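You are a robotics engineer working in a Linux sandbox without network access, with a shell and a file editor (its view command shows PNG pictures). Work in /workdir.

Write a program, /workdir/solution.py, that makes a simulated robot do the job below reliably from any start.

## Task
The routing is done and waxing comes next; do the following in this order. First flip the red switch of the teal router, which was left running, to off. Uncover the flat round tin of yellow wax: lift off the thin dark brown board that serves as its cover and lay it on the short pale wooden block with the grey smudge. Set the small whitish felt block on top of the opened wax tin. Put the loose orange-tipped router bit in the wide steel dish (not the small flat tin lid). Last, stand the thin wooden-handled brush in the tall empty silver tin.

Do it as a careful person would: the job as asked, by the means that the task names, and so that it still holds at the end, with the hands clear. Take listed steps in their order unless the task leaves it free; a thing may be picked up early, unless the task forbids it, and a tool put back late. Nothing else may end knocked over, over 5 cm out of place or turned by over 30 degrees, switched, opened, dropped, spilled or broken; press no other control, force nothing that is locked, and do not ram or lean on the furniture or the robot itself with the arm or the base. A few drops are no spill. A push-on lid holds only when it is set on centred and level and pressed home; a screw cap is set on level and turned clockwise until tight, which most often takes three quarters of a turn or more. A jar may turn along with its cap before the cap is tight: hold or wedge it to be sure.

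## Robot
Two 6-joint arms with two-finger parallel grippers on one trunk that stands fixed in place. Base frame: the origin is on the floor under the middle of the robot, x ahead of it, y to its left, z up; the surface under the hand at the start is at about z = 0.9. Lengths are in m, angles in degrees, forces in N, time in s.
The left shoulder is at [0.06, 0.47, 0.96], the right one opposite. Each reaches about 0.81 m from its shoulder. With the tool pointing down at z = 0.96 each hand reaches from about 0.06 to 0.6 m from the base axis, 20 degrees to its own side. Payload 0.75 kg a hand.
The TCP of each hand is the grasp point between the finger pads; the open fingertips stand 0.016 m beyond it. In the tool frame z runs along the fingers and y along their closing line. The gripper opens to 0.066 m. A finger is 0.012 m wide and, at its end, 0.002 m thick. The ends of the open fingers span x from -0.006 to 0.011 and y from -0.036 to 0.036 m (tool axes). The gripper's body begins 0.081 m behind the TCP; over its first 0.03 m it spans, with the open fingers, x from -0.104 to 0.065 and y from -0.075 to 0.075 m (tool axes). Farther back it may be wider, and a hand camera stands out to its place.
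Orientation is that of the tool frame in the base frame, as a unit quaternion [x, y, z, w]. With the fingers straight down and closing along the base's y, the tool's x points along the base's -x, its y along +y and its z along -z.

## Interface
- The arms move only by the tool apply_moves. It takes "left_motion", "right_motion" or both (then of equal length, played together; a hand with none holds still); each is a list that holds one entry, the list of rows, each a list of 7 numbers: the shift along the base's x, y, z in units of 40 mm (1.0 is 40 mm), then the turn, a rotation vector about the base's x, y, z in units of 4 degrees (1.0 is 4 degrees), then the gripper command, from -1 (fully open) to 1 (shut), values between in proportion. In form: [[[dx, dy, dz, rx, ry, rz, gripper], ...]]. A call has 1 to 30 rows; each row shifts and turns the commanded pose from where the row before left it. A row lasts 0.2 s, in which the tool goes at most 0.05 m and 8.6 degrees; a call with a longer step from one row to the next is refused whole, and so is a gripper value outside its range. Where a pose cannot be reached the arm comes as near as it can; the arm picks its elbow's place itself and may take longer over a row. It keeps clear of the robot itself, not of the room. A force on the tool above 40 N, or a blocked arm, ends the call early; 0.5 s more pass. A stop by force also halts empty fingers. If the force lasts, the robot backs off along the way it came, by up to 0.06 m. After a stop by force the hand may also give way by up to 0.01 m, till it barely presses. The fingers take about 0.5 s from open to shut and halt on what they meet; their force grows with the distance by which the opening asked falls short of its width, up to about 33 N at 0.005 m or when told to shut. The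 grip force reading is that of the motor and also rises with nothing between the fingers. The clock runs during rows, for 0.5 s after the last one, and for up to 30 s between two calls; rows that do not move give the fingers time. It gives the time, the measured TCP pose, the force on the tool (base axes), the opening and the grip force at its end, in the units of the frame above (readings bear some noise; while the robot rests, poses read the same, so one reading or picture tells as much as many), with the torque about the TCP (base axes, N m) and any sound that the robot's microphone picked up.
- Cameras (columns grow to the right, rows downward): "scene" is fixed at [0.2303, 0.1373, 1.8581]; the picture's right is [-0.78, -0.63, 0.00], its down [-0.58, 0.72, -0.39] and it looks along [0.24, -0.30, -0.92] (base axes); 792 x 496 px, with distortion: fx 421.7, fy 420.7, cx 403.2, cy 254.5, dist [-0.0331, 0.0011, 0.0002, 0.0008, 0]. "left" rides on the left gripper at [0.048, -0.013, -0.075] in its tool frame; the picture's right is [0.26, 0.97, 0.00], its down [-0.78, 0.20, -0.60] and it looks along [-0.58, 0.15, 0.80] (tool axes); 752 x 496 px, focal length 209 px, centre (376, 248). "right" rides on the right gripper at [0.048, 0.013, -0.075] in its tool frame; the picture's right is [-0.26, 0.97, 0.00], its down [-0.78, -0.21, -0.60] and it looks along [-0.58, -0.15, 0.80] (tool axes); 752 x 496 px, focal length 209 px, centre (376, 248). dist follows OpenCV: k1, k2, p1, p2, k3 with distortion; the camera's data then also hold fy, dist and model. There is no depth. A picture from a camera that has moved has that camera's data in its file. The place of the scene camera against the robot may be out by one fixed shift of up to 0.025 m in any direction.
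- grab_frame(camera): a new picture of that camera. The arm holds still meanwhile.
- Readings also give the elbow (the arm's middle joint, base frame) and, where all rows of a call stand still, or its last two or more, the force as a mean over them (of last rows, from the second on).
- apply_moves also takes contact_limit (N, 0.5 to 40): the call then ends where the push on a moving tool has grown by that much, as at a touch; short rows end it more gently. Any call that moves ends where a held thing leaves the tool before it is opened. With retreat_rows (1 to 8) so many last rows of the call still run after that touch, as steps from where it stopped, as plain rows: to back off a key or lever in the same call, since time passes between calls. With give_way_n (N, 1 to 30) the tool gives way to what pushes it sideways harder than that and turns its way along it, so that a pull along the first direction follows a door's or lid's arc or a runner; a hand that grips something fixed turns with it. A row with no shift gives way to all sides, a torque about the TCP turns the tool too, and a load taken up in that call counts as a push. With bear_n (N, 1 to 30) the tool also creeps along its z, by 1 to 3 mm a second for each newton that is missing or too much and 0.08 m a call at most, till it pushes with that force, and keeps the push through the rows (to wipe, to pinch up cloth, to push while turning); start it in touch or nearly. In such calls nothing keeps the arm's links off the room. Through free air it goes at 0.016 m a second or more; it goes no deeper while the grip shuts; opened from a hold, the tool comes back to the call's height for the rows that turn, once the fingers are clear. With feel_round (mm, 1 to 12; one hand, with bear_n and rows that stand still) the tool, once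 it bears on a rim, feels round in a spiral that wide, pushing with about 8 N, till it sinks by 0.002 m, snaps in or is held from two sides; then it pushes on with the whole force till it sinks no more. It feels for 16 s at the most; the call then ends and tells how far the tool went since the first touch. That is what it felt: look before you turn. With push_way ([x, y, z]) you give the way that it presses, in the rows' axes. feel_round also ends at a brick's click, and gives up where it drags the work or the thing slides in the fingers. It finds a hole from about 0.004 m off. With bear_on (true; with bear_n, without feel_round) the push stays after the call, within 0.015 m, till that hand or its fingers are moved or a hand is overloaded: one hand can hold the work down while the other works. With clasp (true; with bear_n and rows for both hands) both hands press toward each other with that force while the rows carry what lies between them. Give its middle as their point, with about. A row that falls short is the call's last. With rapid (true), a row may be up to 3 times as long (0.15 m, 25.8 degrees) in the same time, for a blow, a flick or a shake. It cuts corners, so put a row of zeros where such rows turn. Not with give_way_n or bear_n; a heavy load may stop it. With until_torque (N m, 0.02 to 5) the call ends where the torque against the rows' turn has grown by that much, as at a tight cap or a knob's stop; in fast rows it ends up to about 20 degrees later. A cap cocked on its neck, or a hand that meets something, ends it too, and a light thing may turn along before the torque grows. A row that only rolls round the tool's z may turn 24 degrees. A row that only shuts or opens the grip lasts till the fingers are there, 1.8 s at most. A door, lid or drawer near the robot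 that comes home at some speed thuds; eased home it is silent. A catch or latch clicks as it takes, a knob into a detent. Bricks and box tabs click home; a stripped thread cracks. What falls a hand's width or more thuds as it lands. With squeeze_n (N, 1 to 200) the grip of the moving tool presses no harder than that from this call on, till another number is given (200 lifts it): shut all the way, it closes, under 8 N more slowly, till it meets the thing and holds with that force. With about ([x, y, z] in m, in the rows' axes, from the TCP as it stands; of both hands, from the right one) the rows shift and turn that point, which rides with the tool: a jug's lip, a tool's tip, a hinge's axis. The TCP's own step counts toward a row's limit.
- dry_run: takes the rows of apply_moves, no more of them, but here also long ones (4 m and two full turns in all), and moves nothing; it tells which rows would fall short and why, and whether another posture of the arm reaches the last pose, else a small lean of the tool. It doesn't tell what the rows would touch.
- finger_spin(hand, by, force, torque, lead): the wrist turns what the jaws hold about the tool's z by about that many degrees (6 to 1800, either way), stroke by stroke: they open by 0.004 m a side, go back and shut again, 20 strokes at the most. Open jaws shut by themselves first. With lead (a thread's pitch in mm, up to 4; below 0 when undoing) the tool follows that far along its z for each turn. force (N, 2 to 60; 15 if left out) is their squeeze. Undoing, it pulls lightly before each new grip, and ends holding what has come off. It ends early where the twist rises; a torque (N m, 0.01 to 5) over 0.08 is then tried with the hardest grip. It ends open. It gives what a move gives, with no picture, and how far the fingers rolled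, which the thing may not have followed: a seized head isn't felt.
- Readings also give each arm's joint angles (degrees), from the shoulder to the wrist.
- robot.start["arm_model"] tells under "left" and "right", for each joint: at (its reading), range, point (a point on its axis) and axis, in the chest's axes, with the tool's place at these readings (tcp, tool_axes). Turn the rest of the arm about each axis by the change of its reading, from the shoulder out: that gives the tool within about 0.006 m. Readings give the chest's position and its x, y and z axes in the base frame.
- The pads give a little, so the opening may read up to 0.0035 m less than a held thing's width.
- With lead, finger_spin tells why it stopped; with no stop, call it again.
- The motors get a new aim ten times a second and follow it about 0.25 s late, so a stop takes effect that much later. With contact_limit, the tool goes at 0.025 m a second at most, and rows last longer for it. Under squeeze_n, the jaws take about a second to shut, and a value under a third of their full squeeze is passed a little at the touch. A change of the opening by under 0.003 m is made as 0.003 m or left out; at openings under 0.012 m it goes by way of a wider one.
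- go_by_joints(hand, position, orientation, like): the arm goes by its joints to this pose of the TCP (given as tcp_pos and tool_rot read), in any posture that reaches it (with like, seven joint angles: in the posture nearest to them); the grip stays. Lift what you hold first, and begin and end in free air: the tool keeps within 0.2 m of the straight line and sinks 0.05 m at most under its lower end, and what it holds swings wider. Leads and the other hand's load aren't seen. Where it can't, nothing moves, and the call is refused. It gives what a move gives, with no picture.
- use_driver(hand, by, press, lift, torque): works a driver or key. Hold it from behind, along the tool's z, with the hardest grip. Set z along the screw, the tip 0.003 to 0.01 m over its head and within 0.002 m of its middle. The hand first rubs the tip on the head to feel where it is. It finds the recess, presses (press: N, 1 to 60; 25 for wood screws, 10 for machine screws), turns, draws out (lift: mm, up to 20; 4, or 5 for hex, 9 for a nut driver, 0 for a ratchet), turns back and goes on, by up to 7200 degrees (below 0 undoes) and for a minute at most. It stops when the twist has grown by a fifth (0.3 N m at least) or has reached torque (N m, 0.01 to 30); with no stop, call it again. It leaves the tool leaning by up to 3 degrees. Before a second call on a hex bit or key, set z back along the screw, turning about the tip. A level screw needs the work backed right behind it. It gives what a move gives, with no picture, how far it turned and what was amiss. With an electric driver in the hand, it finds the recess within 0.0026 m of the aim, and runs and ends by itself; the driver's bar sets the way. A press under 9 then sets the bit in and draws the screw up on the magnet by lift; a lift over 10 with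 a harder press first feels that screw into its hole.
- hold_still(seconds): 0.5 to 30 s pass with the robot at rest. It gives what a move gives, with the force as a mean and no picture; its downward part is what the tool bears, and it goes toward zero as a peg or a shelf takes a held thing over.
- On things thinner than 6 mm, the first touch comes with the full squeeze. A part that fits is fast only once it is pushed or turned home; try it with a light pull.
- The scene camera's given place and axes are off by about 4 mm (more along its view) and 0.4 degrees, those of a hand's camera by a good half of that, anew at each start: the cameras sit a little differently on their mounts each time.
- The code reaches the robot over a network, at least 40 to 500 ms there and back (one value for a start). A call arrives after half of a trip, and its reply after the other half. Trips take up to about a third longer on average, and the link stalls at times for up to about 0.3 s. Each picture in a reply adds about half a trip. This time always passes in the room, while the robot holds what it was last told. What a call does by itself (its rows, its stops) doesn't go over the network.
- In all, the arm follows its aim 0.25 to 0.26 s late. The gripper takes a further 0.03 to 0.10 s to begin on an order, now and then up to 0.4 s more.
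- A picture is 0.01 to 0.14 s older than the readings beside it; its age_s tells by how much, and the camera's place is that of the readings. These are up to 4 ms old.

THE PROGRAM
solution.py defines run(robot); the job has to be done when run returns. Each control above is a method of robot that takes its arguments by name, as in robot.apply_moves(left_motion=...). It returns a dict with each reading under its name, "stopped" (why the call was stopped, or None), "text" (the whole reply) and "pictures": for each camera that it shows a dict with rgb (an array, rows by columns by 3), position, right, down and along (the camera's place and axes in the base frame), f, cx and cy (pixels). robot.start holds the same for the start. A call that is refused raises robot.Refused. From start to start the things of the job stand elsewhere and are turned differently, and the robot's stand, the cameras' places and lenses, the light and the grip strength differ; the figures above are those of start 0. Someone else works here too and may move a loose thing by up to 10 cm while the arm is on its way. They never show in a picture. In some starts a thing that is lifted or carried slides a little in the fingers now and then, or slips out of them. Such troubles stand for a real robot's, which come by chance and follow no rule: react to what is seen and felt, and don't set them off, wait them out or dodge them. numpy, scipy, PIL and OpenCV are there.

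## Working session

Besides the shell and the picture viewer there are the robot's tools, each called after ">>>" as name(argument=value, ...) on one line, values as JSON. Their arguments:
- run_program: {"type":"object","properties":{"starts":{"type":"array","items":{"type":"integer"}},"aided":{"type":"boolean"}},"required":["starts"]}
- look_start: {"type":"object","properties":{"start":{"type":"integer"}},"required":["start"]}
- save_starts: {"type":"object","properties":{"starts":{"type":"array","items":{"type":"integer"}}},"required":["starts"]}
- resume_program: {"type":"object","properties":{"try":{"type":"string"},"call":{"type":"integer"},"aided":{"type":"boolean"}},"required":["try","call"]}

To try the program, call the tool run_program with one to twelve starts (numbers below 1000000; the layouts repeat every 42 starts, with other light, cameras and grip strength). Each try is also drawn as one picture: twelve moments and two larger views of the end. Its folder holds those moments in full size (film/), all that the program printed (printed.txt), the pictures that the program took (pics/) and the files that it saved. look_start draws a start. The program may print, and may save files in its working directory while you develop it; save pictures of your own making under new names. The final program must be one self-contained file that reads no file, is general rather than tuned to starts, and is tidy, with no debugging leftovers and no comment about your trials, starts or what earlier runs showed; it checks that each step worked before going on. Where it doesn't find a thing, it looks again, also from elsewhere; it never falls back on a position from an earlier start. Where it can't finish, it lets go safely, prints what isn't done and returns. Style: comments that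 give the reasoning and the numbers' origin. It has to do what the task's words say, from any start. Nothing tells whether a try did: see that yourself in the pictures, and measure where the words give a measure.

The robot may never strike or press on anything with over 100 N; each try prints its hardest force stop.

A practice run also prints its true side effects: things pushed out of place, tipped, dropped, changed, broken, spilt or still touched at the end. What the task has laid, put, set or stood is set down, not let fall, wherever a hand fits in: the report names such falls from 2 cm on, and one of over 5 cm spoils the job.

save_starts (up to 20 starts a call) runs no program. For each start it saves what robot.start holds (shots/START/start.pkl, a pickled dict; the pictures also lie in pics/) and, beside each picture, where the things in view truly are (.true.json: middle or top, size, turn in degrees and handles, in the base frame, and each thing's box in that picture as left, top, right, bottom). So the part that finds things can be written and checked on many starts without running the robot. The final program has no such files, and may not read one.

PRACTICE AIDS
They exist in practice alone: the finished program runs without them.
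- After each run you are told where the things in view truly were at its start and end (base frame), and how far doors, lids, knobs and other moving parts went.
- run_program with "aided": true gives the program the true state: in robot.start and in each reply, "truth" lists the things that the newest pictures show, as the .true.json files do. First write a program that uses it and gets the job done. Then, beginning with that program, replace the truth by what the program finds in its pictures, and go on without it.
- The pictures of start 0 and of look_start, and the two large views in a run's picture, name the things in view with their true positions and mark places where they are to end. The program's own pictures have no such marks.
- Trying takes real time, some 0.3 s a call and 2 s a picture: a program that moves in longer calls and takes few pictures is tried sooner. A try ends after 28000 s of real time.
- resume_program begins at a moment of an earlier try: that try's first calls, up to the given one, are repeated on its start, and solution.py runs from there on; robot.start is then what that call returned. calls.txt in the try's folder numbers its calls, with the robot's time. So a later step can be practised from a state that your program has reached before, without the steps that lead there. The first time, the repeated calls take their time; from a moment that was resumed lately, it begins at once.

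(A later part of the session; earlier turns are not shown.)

View /workdir/v/sheet.png

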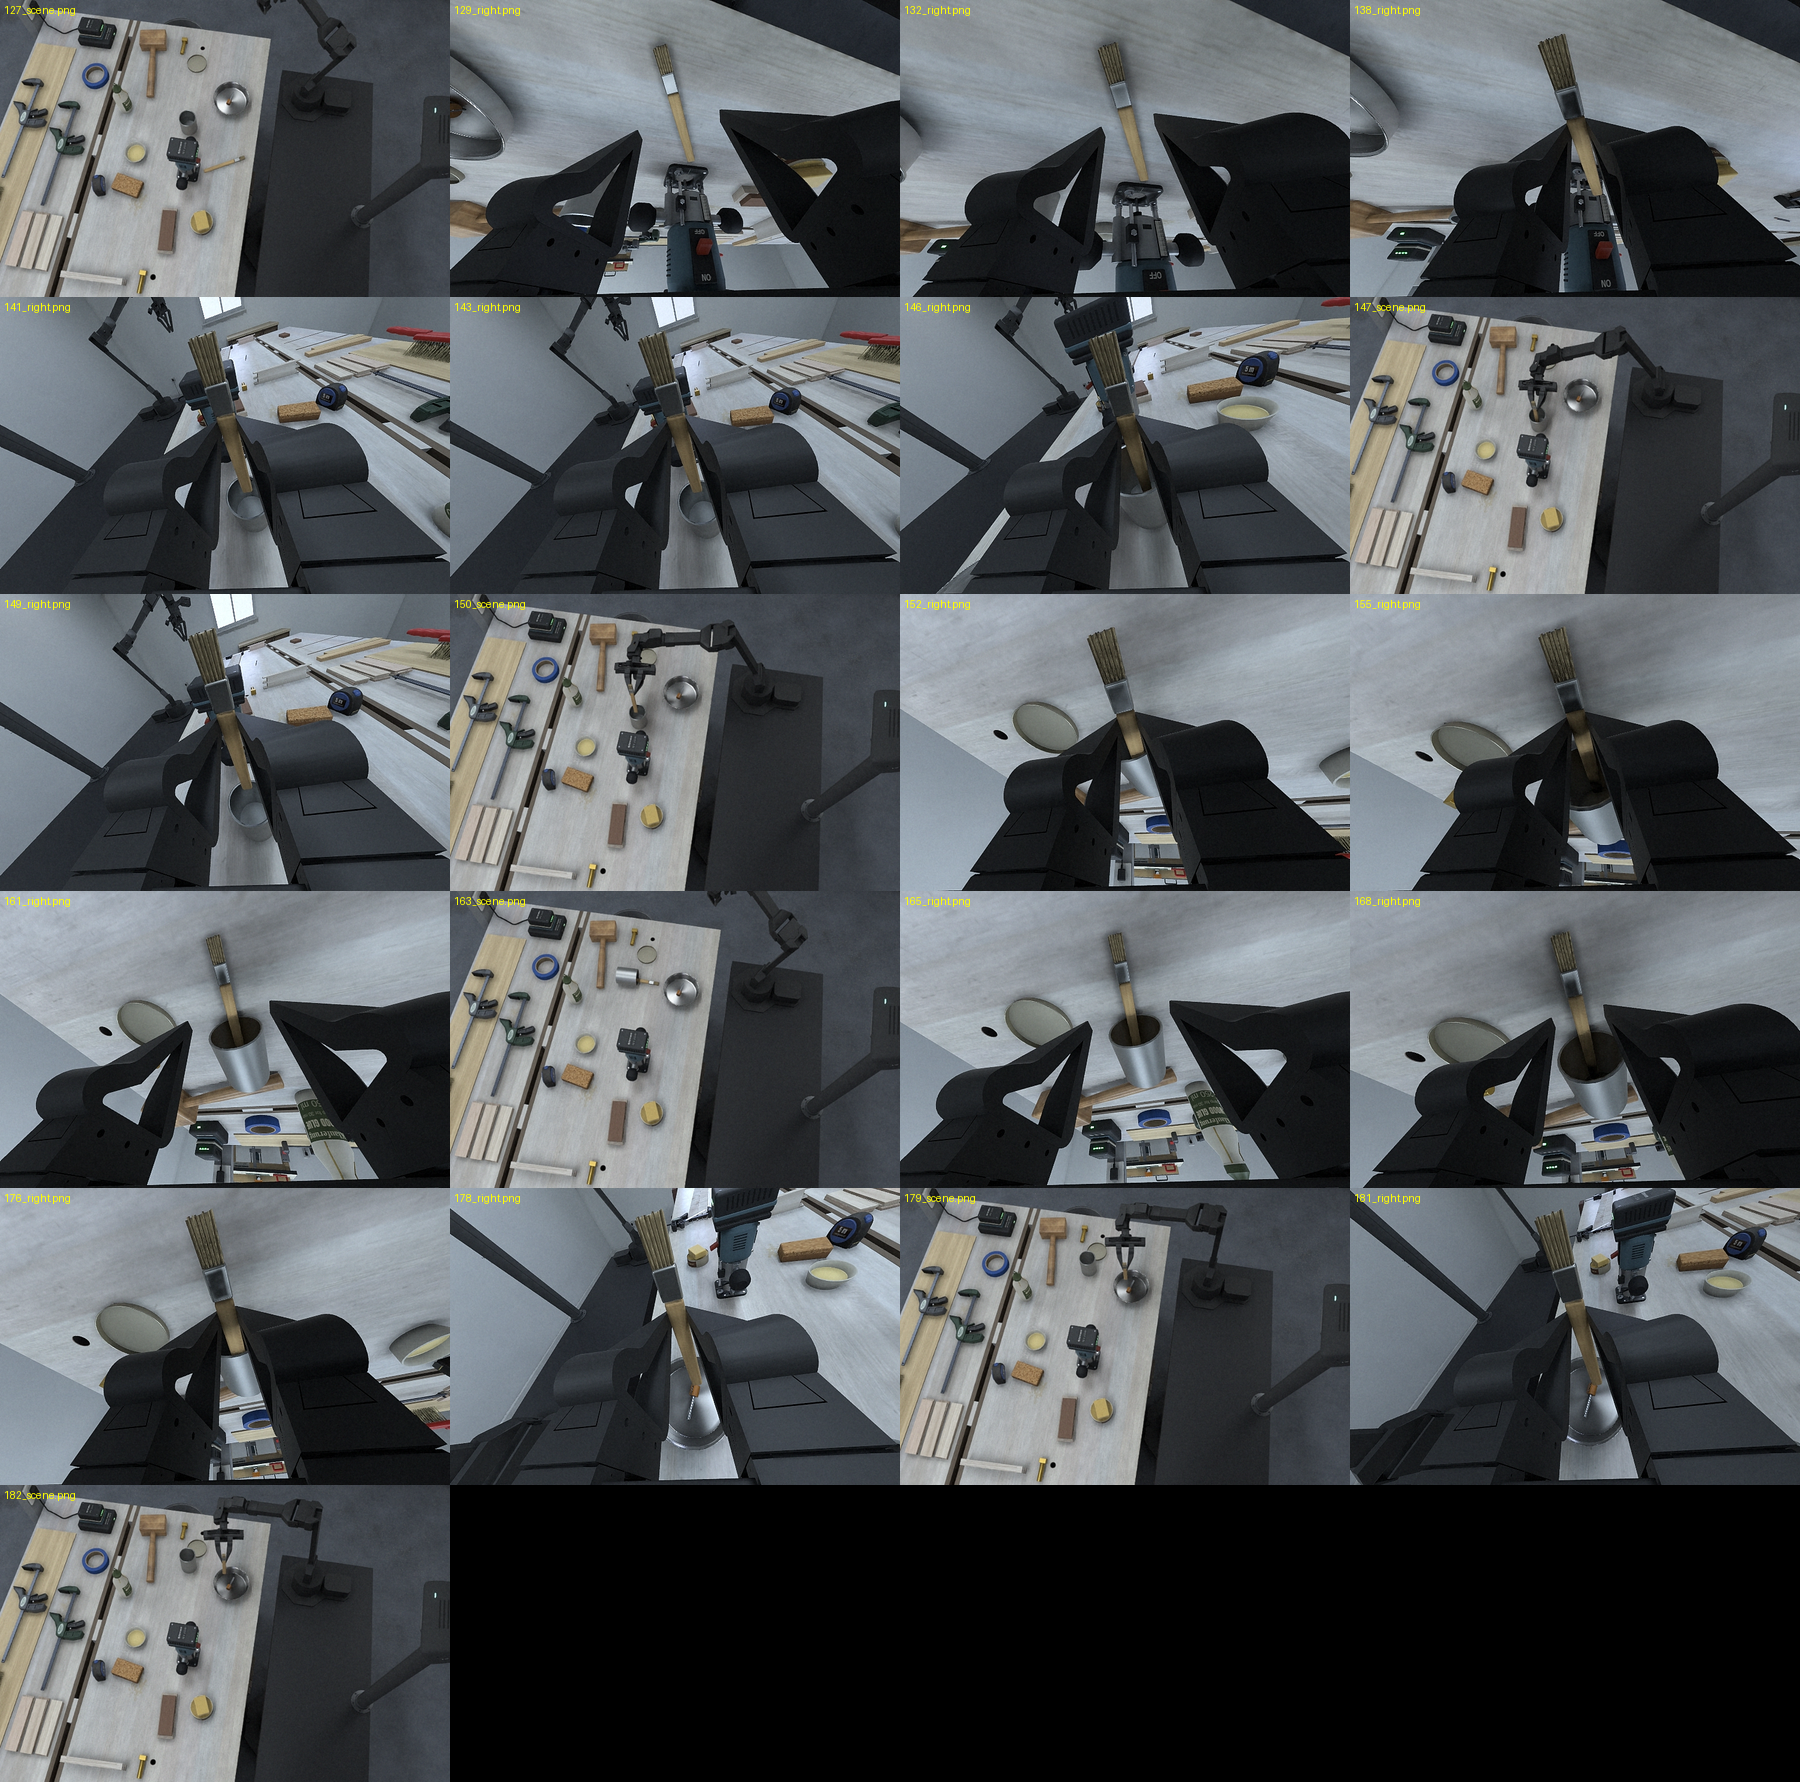

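```bash
cd /workdir && cat src/d_belief.py
```

```text
# ---------------------------------------------------------------- what the robot believes

def resting(name, on=BENCH, poses=np.eye(4)):
    """The poses moved up or down till the thing just touches a surface this high."""
    return shift(z=on - place(poses, SKINS[name])[..., 2].min(-1)) @ poses


DESTINATION = {'board': 'block', 'felt': 'wax tin', 'bit': 'dish', 'brush': 'tall tin'}      # in the task's order
WAX_TOP, BLOCK_TOP, DISH_FLOOR, TIN_FLOOR = BENCH + np.array([0.03, 0.02, 0.012, 0.003])
BIT_LYING, BIT_HEADFIRST = turn('y', 90 * DEG), turn('y', 180 * DEG)
# How each thing may rest: (pose, how many degrees it may be turned either way, what it lies on).
# The router is only looked for with its switch towards the robot, where a hand can work it.
RESTS = {
    'router': [(resting('router'), 60, None)],
    'board': [(resting('board', WAX_TOP), 90, 'wax tin'), (resting('board', BLOCK_TOP), 90, 'block'),
              (resting('board'), 90, None)],
    'wax tin': [(resting('wax tin'), 0, None)],
    'block': [(resting('block'), 90, None)],
    'dish': [(resting('dish'), 0, None)],
    'tall tin': [(resting('tall tin'), 0, None)],
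    'bit': [(resting('bit'), 0, None), (resting('bit', DISH_FLOOR, BIT_LYING), 180, 'dish'),
            (resting('bit', DISH_FLOOR, BIT_HEADFIRST), 0, 'dish'), (resting('bit', BENCH, BIT_HEADFIRST), 0, None),
            (resting('bit', BENCH, BIT_LYING), 180, None)],
    'brush': [(resting('brush'), 180, None)],
    'felt': [(resting('felt'), 90, None), (resting('felt', WAX_TOP), 90, 'wax tin'),
             *[(resting('felt', BENCH, turn(axis, 90 * DEG)), 90, None) for axis in 'xy']],      # on edge
}
# The match (View.match) under which a thing has gone, and the least one for a thing where it is
# expected, for a new find, and for not searching further. Bare bench gives about 0.1, a clear view 0.7.
GONE, STILL_THERE, FOUND, SURE = 0.23, 0.3, 0.42, 0.62

# Spreads (x, y, z, then turns about them). The cameras' and joints' come from the robot's
# description and from fits of calibration pictures: the wrist's readings are the worst.
SCENE_SPREAD = [0.014] * 3 + [0.5 * DEG] * 3
MOUNT_SPREAD = [0.0015, 0.0015, 0.003] + [0.3 * DEG] * 3
ARM_SPREAD = [0.7 * DEG] * 3 + [2.5 * DEG] * 3 + [0.003] * 3        # six joints, then the whole arm's shift
ARM_DRIFT = [0.1 * DEG] * 3 + [0.35 * DEG] * 3 + [0.0007] * 3       # their change with a new posture
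RESTING_SPREAD = [0.004, 0.004, 0.0004, 0.2 * DEG, 0.2 * DEG, 6 * DEG]
RESTING_DRIFT = [0.0004, 0.0004, 0, 0, 0, 0.2 * DEG]
ANEW_SPREAD = [0.04, 0.04, 0.0004, 0.2 * DEG, 0.2 * DEG, 6 * DEG]
LOOSE_SPREAD = [0.003, 0.003, 0.002, 3 * DEG, 3 * DEG, 4 * DEG]       # just let go
TUMBLED_SPREAD = [0.01, 0.01, 0.01, 30 * DEG, 15 * DEG, 8 * DEG]
NUDGED_SPREAD = [0.003, 0.003, 0.0003, 0, 0, 3 * DEG]
# In the tool's axes: the pads fix a thing along their closing line, but it may slide and swing between them.
HELD_SPREAD = [0.003, 0.0007, 0.003, 1.5 * DEG, 5 * DEG, 1.5 * DEG]
MAP_CORNER, MAP_CELL, MAP_SHAPE = np.array([0.15, -0.7]), 0.005, (170, 280)
CLUTTER_TOP = BENCH + 0.05          # the other tools on the bench lie lower than this


def camera_pose(picture):
    axes = Rotation.from_matrix(np.array([picture['right'], picture['down'], picture['along']]).T)
    return pose_of(picture['position'], axes.as_matrix())


def read_tool(reply, side):
    return pose_of(reply[side + '_tcp_pos'], Rotation.from_quat(reply[side + '_tool_rot']).as_matrix())


class Belief:
    """Poses of cameras and things and the errors of the arms' readings, with their joint covariance."""

    def __init__(self, start):
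        self.random = np.random.default_rng(0)
        self.slots, size = {}, 0
        for item in ['scene', 'left camera', 'right camera', *SIDES, *SHAPES]:
            self.slots[item] = slice(size, size + (9 if item in SIDES else 6))
            size = self.slots[item].stop
        self.covariance, self.no_change = np.zeros((size, size)), np.zeros(size)
        self.poses = {'scene': camera_pose(start['pictures']['scene'])}     # in the holder's axes, if held
        self.holder = {}
        self.shapes = {name: list(solids) for name, solids in SHAPES.items()}
        self.missing = set()            # things that were not where they were last seen
        self.refuted = []               # (name, pose) where a close look did not find a thing
        self.handled = set()            # things that may no longer lie as they were left for the robot
        self.errors = {side: np.zeros(9) for side in SIDES}
        self.clutter = np.ones(MAP_SHAPE[::-1])     # from each cell of the bench to the nearest unknown thing
        self.inland = np.ones(MAP_SHAPE[::-1])      # and to the bench's edge
        self.bare = np.zeros(MAP_SHAPE[::-1], bool)
        self.joints, self.opening, self.mount, self.bench_colour = {}, {}, {}, {}
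        self.read(start)
        self.last_look = dict(self.joints)
        self.forget('scene', SCENE_SPREAD)
        for side in SIDES:
            self.mount[side] = inv(read_tool(start, side)) @ camera_pose(start['pictures'][side])
            self.poses[side + ' camera'], self.holder[side + ' camera'] = self.mount[side], side
            self.forget(side + ' camera', MOUNT_SPREAD)
            self.forget(side, ARM_SPREAD)

    def read(self, reply):
        """Take in the arms' readings; the tool's pose is given finer than the joints' angles."""
        for side in SIDES:
            self.joints[side] = joints_for(side, read_tool(reply, side))
            self.opening[side] = reply[side + '_opening']

    def true_joints(self, side):
        return self.joints[side] + self.errors[side][:6]

    def where(self, item, change=None):
        """The pose of a thing, a camera or (by its side) a tool in the base frame."""
        change = self.no_change if change is None else change
        own = change[self.slots[item]]
        if item in SIDES:
            return shift(*(self.errors[item] + own)[6:]) @ tool_at(item, self.true_joints(item) + own[:6])
        pose = bend(self.poses[item], own)
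        return self.where(self.holder[item], change) @ pose if item in self.holder else pose

    def things(self):
        return [name for name in SHAPES if name in self.poses]

    def knows(self, name):
        return name in self.poses and name not in self.missing

    def load(self, side):
        return next((name for name in SHAPES if self.holder.get(name) == side), None)

    def doubt(self, item, spread):
        self.covariance[self.slots[item], self.slots[item]] += np.diag(np.square(spread))

    def forget(self, item, spread):
        self.covariance[self.slots[item]] = self.covariance[:, self.slots[item]] = 0
        self.doubt(item, spread)

    def put(self, name, pose, spread, holder=None):
        """Start afresh with a thing at this pose, free or in a hand."""
        self.holder.pop(name, None)
        self.missing.discard(name)
        self.poses[name] = inv(self.where(holder)) @ pose if holder else pose
        if holder:
            self.holder[name] = holder
        self.forget(name, spread)

    def refute(self, name):
        self.missing.add(name)
        self.refuted.append((name, self.where(name)))

    def changed(self, change):
        """A copy of this belief with its state changed by so much."""
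        other = copy.copy(self)
        other.errors = {side: errors + change[self.slots[side]] for side, errors in self.errors.items()}
        other.poses = {item: bend(pose, change[self.slots[item]]) for item, pose in self.poses.items()}
        other.holder, other.missing, other.covariance = dict(self.holder), set(self.missing), self.covariance.copy()
        return other

    def blockers(self, camera):
        bodies = [(name, solid, self.where(name)) for name in self.things() if self.knows(name)
                  for solid in self.shapes[name]]
        for side in SIDES:
            tool = self.where(side)
            bodies += [(side, FINGERS[s], tool @ shift(y=s * self.opening[side] / 2)) for s in FINGERS]
            bodies += [(side, solid, tool) for solid in PALM + [CAMERA_BODY] * (camera != side + ' camera')]
            bodies += [(side, solid, pose) for solid, pose in zip(LINKS, links(side, self.true_joints(side)))]
        return bodies

    def aim(self, view):
        """Bring what the view knows of its camera and of the things in line with this belief."""
        view.pose, view.blockers, view.held = self.where(view.camera), self.blockers(view.camera), set(self.holder)

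    def map_bench(self, view):
        """Note where the scene camera shows bare bench, and where things that have no model."""
        self.aim(view)
        _, pixels, shown = view.plan_view(BENCH, MAP_CORNER, MAP_SHAPE, MAP_CELL, None)
        bare = likeness(sample(view.colours, pixels), 'bench') > 0.03
        self.bare = ndimage.binary_closing(bare & (shown > 0), iterations=2)
        core = np.argwhere(ndimage.binary_opening(self.bare, np.ones((12, 12))))
        if len(core):       # the bench is convex, whatever stands on it
            top = cv2.fillConvexPoly(np.zeros(self.bare.shape, np.uint8), cv2.convexHull(np.int32(core[:, ::-1])), 1)
            self.inland = ndimage.distance_transform_edt(top) * MAP_CELL
        # Specks under 25 mm are grain, dog holes and the known things' fringes. What reaches the
        # map's near side is the floor and the robot, which lie lower than the bench.
        parts, _ = ndimage.label(ndimage.binary_opening(~bare & (shown > 0), np.ones((5, 5))))
        clutter = (parts > 0) & ~np.isin(parts, parts[:, :10])
        if clutter.any():
            self.clutter = ndimage.distance_transform_edt(~clutter) * MAP_CELL

    def mapped(self, grid, points):
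        cells = np.clip(np.round((points[..., :2] - MAP_CORNER) / MAP_CELL).astype(int), 0, np.array(MAP_SHAPE) - 1)
        return grid[cells[..., 1], cells[..., 0]]

    def clutter_distance(self, points):
        return np.maximum(self.mapped(self.clutter, points), points[..., 2] - CLUTTER_TOP)

    def slopes(self, item):
        """How the item's pose (six numbers) follows each number of the state."""
        slopes, pose = np.zeros((6, len(self.no_change))), self.where(item)
        for owner in filter(None, (item, self.holder.get(item))):
            for i in range(self.slots[owner].start, self.slots[owner].stop):
                slopes[:, i] = step_between(pose, self.where(item, np.eye(len(self.no_change))[i] * 1e-5)) / 1e-5
        return slopes

    def predict(self, view, outlines, slopes, change):
        """The outlines' pixels and normals, the pixels' slopes by the state, and each point's weight."""
        view.pose = self.where(view.camera, change)
        parts = []
        for item, (points, tangents) in outlines.items():
            pose = self.where(item, change)
            pixels, normals = view.trace(pose, points, tangents)
            points = place(pose, points)
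            by_point = np.stack([view.pixels(points + step) - pixels for step in np.eye(3) * 1e-5], -1) / 1e-5
            by_item, by_camera = (np.concatenate([by_point, np.cross((points - origin[:3, 3])[:, None], by_point)], -1)
                                  for origin in (pose, view.pose))
            # An edge is good to 0.4 px and its model to 0.4 mm. Points on one thing share such errors,
            # so they never count for more than 20 independent ones.
            error = np.hypot(0.4, 0.0004 * view.focal[0] / length(points - view.pose[:3, 3]))
            parts.append((pixels, normals, by_item @ slopes[item] - by_camera @ slopes[view.camera],
                          min(1, 20 / len(points)) / error ** 2))
        return [np.concatenate(part) for part in zip(*parts)]

    def roughly(self, view, outlines, slopes, change):
        """Where edges may lie many pixels off, draw states at random and home in on the best ones."""
        pixels, normals, by_state, weights = self.predict(view, outlines, slopes, change)
        some = slice(None, None, len(pixels) // 300 + 1)
        pixels, normals, by_state, weights = pixels[some], normals[some], by_state[some], weights[some]
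        values, vectors = np.linalg.eigh(self.covariance)
        root = vectors * np.sqrt(np.maximum(values, 0))
        _, sizes, ways = np.linalg.svd(np.einsum('ij,ijk->ik', normals, by_state) @ root, full_matrices=False)
        sizes = sizes / np.sqrt(len(pixels))
        if sizes[0] < 1:
            return change
        root = root @ ways[sizes > 0.5].T        # only the ways of erring that show as half a pixel or more
        moves = (by_state @ root).astype(np.float32)
        mean, spread = np.zeros(root.shape[1]), np.eye(root.shape[1]) * 1.3
        for blur in (2.5, 2.0, 1.5, 1.0):
            field = cv2.GaussianBlur(view.edges, (0, 0), blur)
            draws = mean + self.random.standard_normal((2500, len(mean))) @ spread
            found = sample(field, pixels + np.einsum('ijk,lk->lij', moves, draws.astype(np.float32), optimize=True))
            score = dot(found, doubled(normals)) @ weights / weights.sum() - 0.002 * dot(draws, draws)
            best = draws[np.argsort(-score)[:25]]
            mean = best[0]
            spread = np.linalg.cholesky((best - mean).T @ (best - mean) / 50 + 0.003 * np.eye(len(mean))).T
        return change + root @ mean

    def fit(self, view, outlines, change=None, search=True):
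        """The change of the state that lays the outlines on the picture's edges, and the new covariance."""
        outlines = {item: outline for item, outline in outlines.items() if len(outline[0]) >= 8}
        change, covariance = self.no_change if change is None else change, self.covariance
        if not outlines:
            return change, covariance
        slopes = {item: self.slopes(item) for item in [view.camera, *outlines]}
        if search:
            change = self.roughly(view, outlines, slopes, change)
        for reach in (4, 3, 2, 2, 1.5):
            pixels, normals, by_state, weights = self.predict(view, outlines, slopes, change)
            off, distinct = view.nearest_edges(pixels, normals, reach)
            by_state = np.einsum('ij,ijk->ik', normals, by_state)
            wanted, left = off + by_state @ change, off * 0.5
            for _ in range(3):      # edges that the rest disagree with lose their say
                say = weights * distinct / (1 + (left / (0.4 * reach)) ** 2)
                after = np.linalg.solve(np.eye(len(change)) + covariance @ (by_state.T * say) @ by_state, covariance)
                change = after @ (by_state.T @ (say * wanted))
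                left = wanted - by_state @ change
        return change, (after + after.T) / 2

    def commit(self, view, change, covariance):
        other = self.changed(change)
        self.errors, self.poses, self.covariance = other.errors, other.poses, covariance
        self.aim(view)

    def outlines(self, view, names):
        self.aim(view)
        return {name: view.outline(name, self.shapes[name], self.where(name))[:2] for name in names}

    def plausible(self, view, name, pose, support):
        """A thing lies on its support, or with bench round it, and not inside another thing."""
        if support and self.knows(support) and length((self.where(support) - pose)[:2, 3]) > 0.085:
            return False
        skin = place(pose, SKINS[name])
        around = skin[:, :2] + 0.02 * unit(skin[:, :2] - pose[:2, 3]) + 0.02 * np.sign(skin[:, :2] - pose[:2, 3])
        bare = view.share_of('bench', np.c_[around, np.full(len(around), BENCH)])
        if not support and bare is not None and bare < 0.4:
            return False
        return self.clearance(name, pose) > -0.007

    def clearance(self, name, pose):
        """The gap from a thing at this pose to the nearest other one; negative if they overlap."""
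        skin = place(pose, SKINS[name])
        others = [other for other in self.things() if other != name and self.knows(other) and other not in self.holder]
        return min([self.clutter_distance(skin).min()] + [solid.distance(place(inv(self.where(other)), skin)).min()
                                                          for other in others for solid in self.shapes[other]])

    def credence(self, view, name, pose):
        """How far a find here is to be trusted. Look-alikes match about three quarters as well as the real thing."""
        # From above, the head alone of a bit that has fallen over is as good as the whole of one that stands.
        balanced = name == 'bit' and name in self.handled and view.camera == 'scene' and abs(pose[2, 2]) > 0.7
        # Held felt has such faint edges that shadows can outdo them.
        slid_far = name == 'felt' and name in self.holder and apart(pose, self.where(name)) > 0.012
        refuted = sum(other == name and apart(pose, at) < 0.03 for other, at in self.refuted)
        return 0.75 ** (2 * balanced + slid_far + refuted)

    def best_of(self, view, name, poses, spread):
        """Fit a thing alone from each of these poses; the best match and its pose."""
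        best, trial = (0.0, None), self.changed(self.no_change)
        trial.covariance[:] = 0
        for pose in poses:
            trial.put(name, pose, spread, self.holder.get(name))
            change, _ = trial.fit(view, {name: view.outline(name, self.shapes[name], pose)[:2]}, search=False)
            pose = trial.where(name, change)
            match, share = view.match(name, self.shapes[name], pose)
            # A glimpse proves less than a full view: a few edges match anywhere by chance.
            match *= min(1, 0.4 + share) * (share > 0.25) * self.credence(view, name, pose)
            best = max(best, (match, pose), key=lambda pair: pair[0])
        return best

    def brush_stands(self, view):
        """Whether the tall tin's mouth shows wood: a tenth of it or more does with the brush in it, else none."""
        if 'brush' in self.holder or 'brush' not in self.handled or not self.knows('tall tin'):
            return False
        angle, radius = combinations(np.arange(0, 360, 10) * DEG, 0.03 * np.sqrt(np.arange(0.05, 1, 0.1)))
        mouth = place(self.where('tall tin'), shift(radius * np.cos(angle), radius * np.sin(angle), 0.044)[:, :3, 3])
        return view.shows(mouth, 'brush').mean() > 0.5 and (view.share_of('beech', mouth, 'brush') or 0) > 0.06

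    def scatter(self, view, name, pose, spread):
        """Poses that fit the picture, by ever smaller random steps (in the thing's own axes) from the best so far."""
        poses = pose[None]
        for scale in (1, 0.4, 0.15):
            steps = self.random.standard_normal((2400, 6)) * spread * scale
            poses = poses.repeat(len(steps) // len(poses), 0) @ bend(np.eye(4), steps)
            lowered = resting(name, BENCH, poses)
            poses = view.sift(self.shapes[name], np.where(lowered[:, 2:3, 3:] > poses[:, 2:3, 3:], lowered, poses))
        return poses

    def search(self, view, name, everywhere):
        """The best match of a thing, and its pose: in the hand, near where it was, or all over the bench."""
        self.aim(view)
        if name in self.holder:     # pushed against something, a long thing slides a long way through the pads
            spread = [0.009 + 0.3 * SKINS[name][:, 0].max(), 0.0007, 0.009, 1.5 * DEG, 12 * DEG, 1.5 * DEG]
            return self.best_of(view, name, self.scatter(view, name, self.where(name), spread), HELD_SPREAD)
        if name == 'wax tin' and name not in self.poses:    # told from the dish of yellow glue by its cover
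            if not self.knows('board'):
                return 0.0, None
            area = self.where('board')[:2, 3] + [[-0.04], [0.04]]
        elif everywhere or name not in self.poses:
            area = WORK_AREA
        else:       # the other worker moves things by up to 0.1 m
            area = self.where(name)[:2, 3] + [[-0.14], [0.14]]
        if name in ('felt', 'bit', 'brush'):    # farther out no hand can grasp them, and look-alikes lie there
            area = np.minimum(area, [0.7, np.inf])
        finds = [(pose, support) for rest, span, support in RESTS[name][:None if name in self.handled else 1]
                 for pose in view.candidates(name, self.shapes[name], rest, span, area) if view.suits(pose)]
        best = self.best_of(view, name, [pose for pose, support in finds if self.plausible(view, name, pose, support)],
                            RESTING_SPREAD)
        if best[0] < SURE and name in self.handled and view.camera != 'scene':
            # A thing that has fallen may lean on another, and the bit may point any way. Only a close look tells.
            seeds = [self.where(name)] + [pose for pose, _ in finds[:1]] + ([best[1]] if best[0] else [])
            poses = [pose for seed in seeds for pose in self.scatter(view, name, seed, TUMBLED_SPREAD)[:2]
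                     if -0.008 < self.clearance(name, pose) < (np.inf if name == 'bit' else 0.008)]
            match, pose = self.best_of(view, name, poses, LOOSE_SPREAD)
            best = (match, pose) if match > max(best[0], FOUND) + 0.08 else best
        return best

    def observe(self, camera, picture, wanted=(), everywhere=False):
        """Learn from a picture, and search it for the wanted things. Returns the view and what it shows."""
        if camera in SIDES:
            side, camera = camera, camera + ' camera'
            self.joints[side] = joints_for(side, camera_pose(picture) @ inv(self.mount[side]))
            self.doubt(side, np.multiply(ARM_DRIFT, min(1, 0.2 + length(self.joints[side] - self.last_look[side]))))
            self.last_look[side] = self.joints[side]
        view = View(picture, camera, self.where(camera), self.blockers(camera), self.bench_colour.get(camera))
        self.bench_colour[camera] = view.bench
        if camera != 'scene' and self.opening[side] > 0.06:
            self.commit(view, *self.fit(view, {side: finger_edges(self.opening[side])}))
        for name in self.things():
            free_drift = NUDGED_SPREAD if name in wanted[:1] else RESTING_DRIFT
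            self.doubt(name, HELD_SPREAD if name in self.holder else free_drift)
        known = [name for name in self.things() if self.knows(name) and view.suits(self.where(name))]
        change = self.fit(view, self.outlines(view, known))[0].copy()
        guess, seen = self.changed(change), []
        for name in SHAPES:
            guess.aim(view)
            holder = self.holder.get(name)
            match, share = view.match(name, self.shapes[name], guess.where(name)) if name in known else (0, 0)
            in_doubt = name in wanted and (everywhere or not self.knows(name) or share > 0.35 and match < SURE)
            rival, pose = guess.search(view, name, everywhere) if in_doubt else (0, None)
            if rival >= max(FOUND, match + 0.12):
                guess.put(name, pose, HELD_SPREAD, holder)
                # Its place on the bench is now known only through this picture, so it starts out wide open.
                self.put(name, pose, np.multiply(HELD_SPREAD, 3) if holder else ANEW_SPREAD, holder)
                self.poses[name], change[self.slots[name]] = guess.poses[name], 0
                seen.append(name)
            elif match >= STILL_THERE and share > 0.15:
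                seen.append(name)
            elif in_doubt and share > 0.35 and match < GONE and not holder:
                self.missing.add(name)
        self.commit(view, *self.fit(view, guess.outlines(view, seen), change, search=False))
        if self.brush_stands(view):     # it leans any way, and from above too little of it shows for a fit
            self.put('brush', shift(*self.where('tall tin')[:2, 3]) @ resting('brush', TIN_FLOOR, turn('y', -90 * DEG)),
                     LOOSE_SPREAD)
            seen.append('brush')
        return view, seen
```

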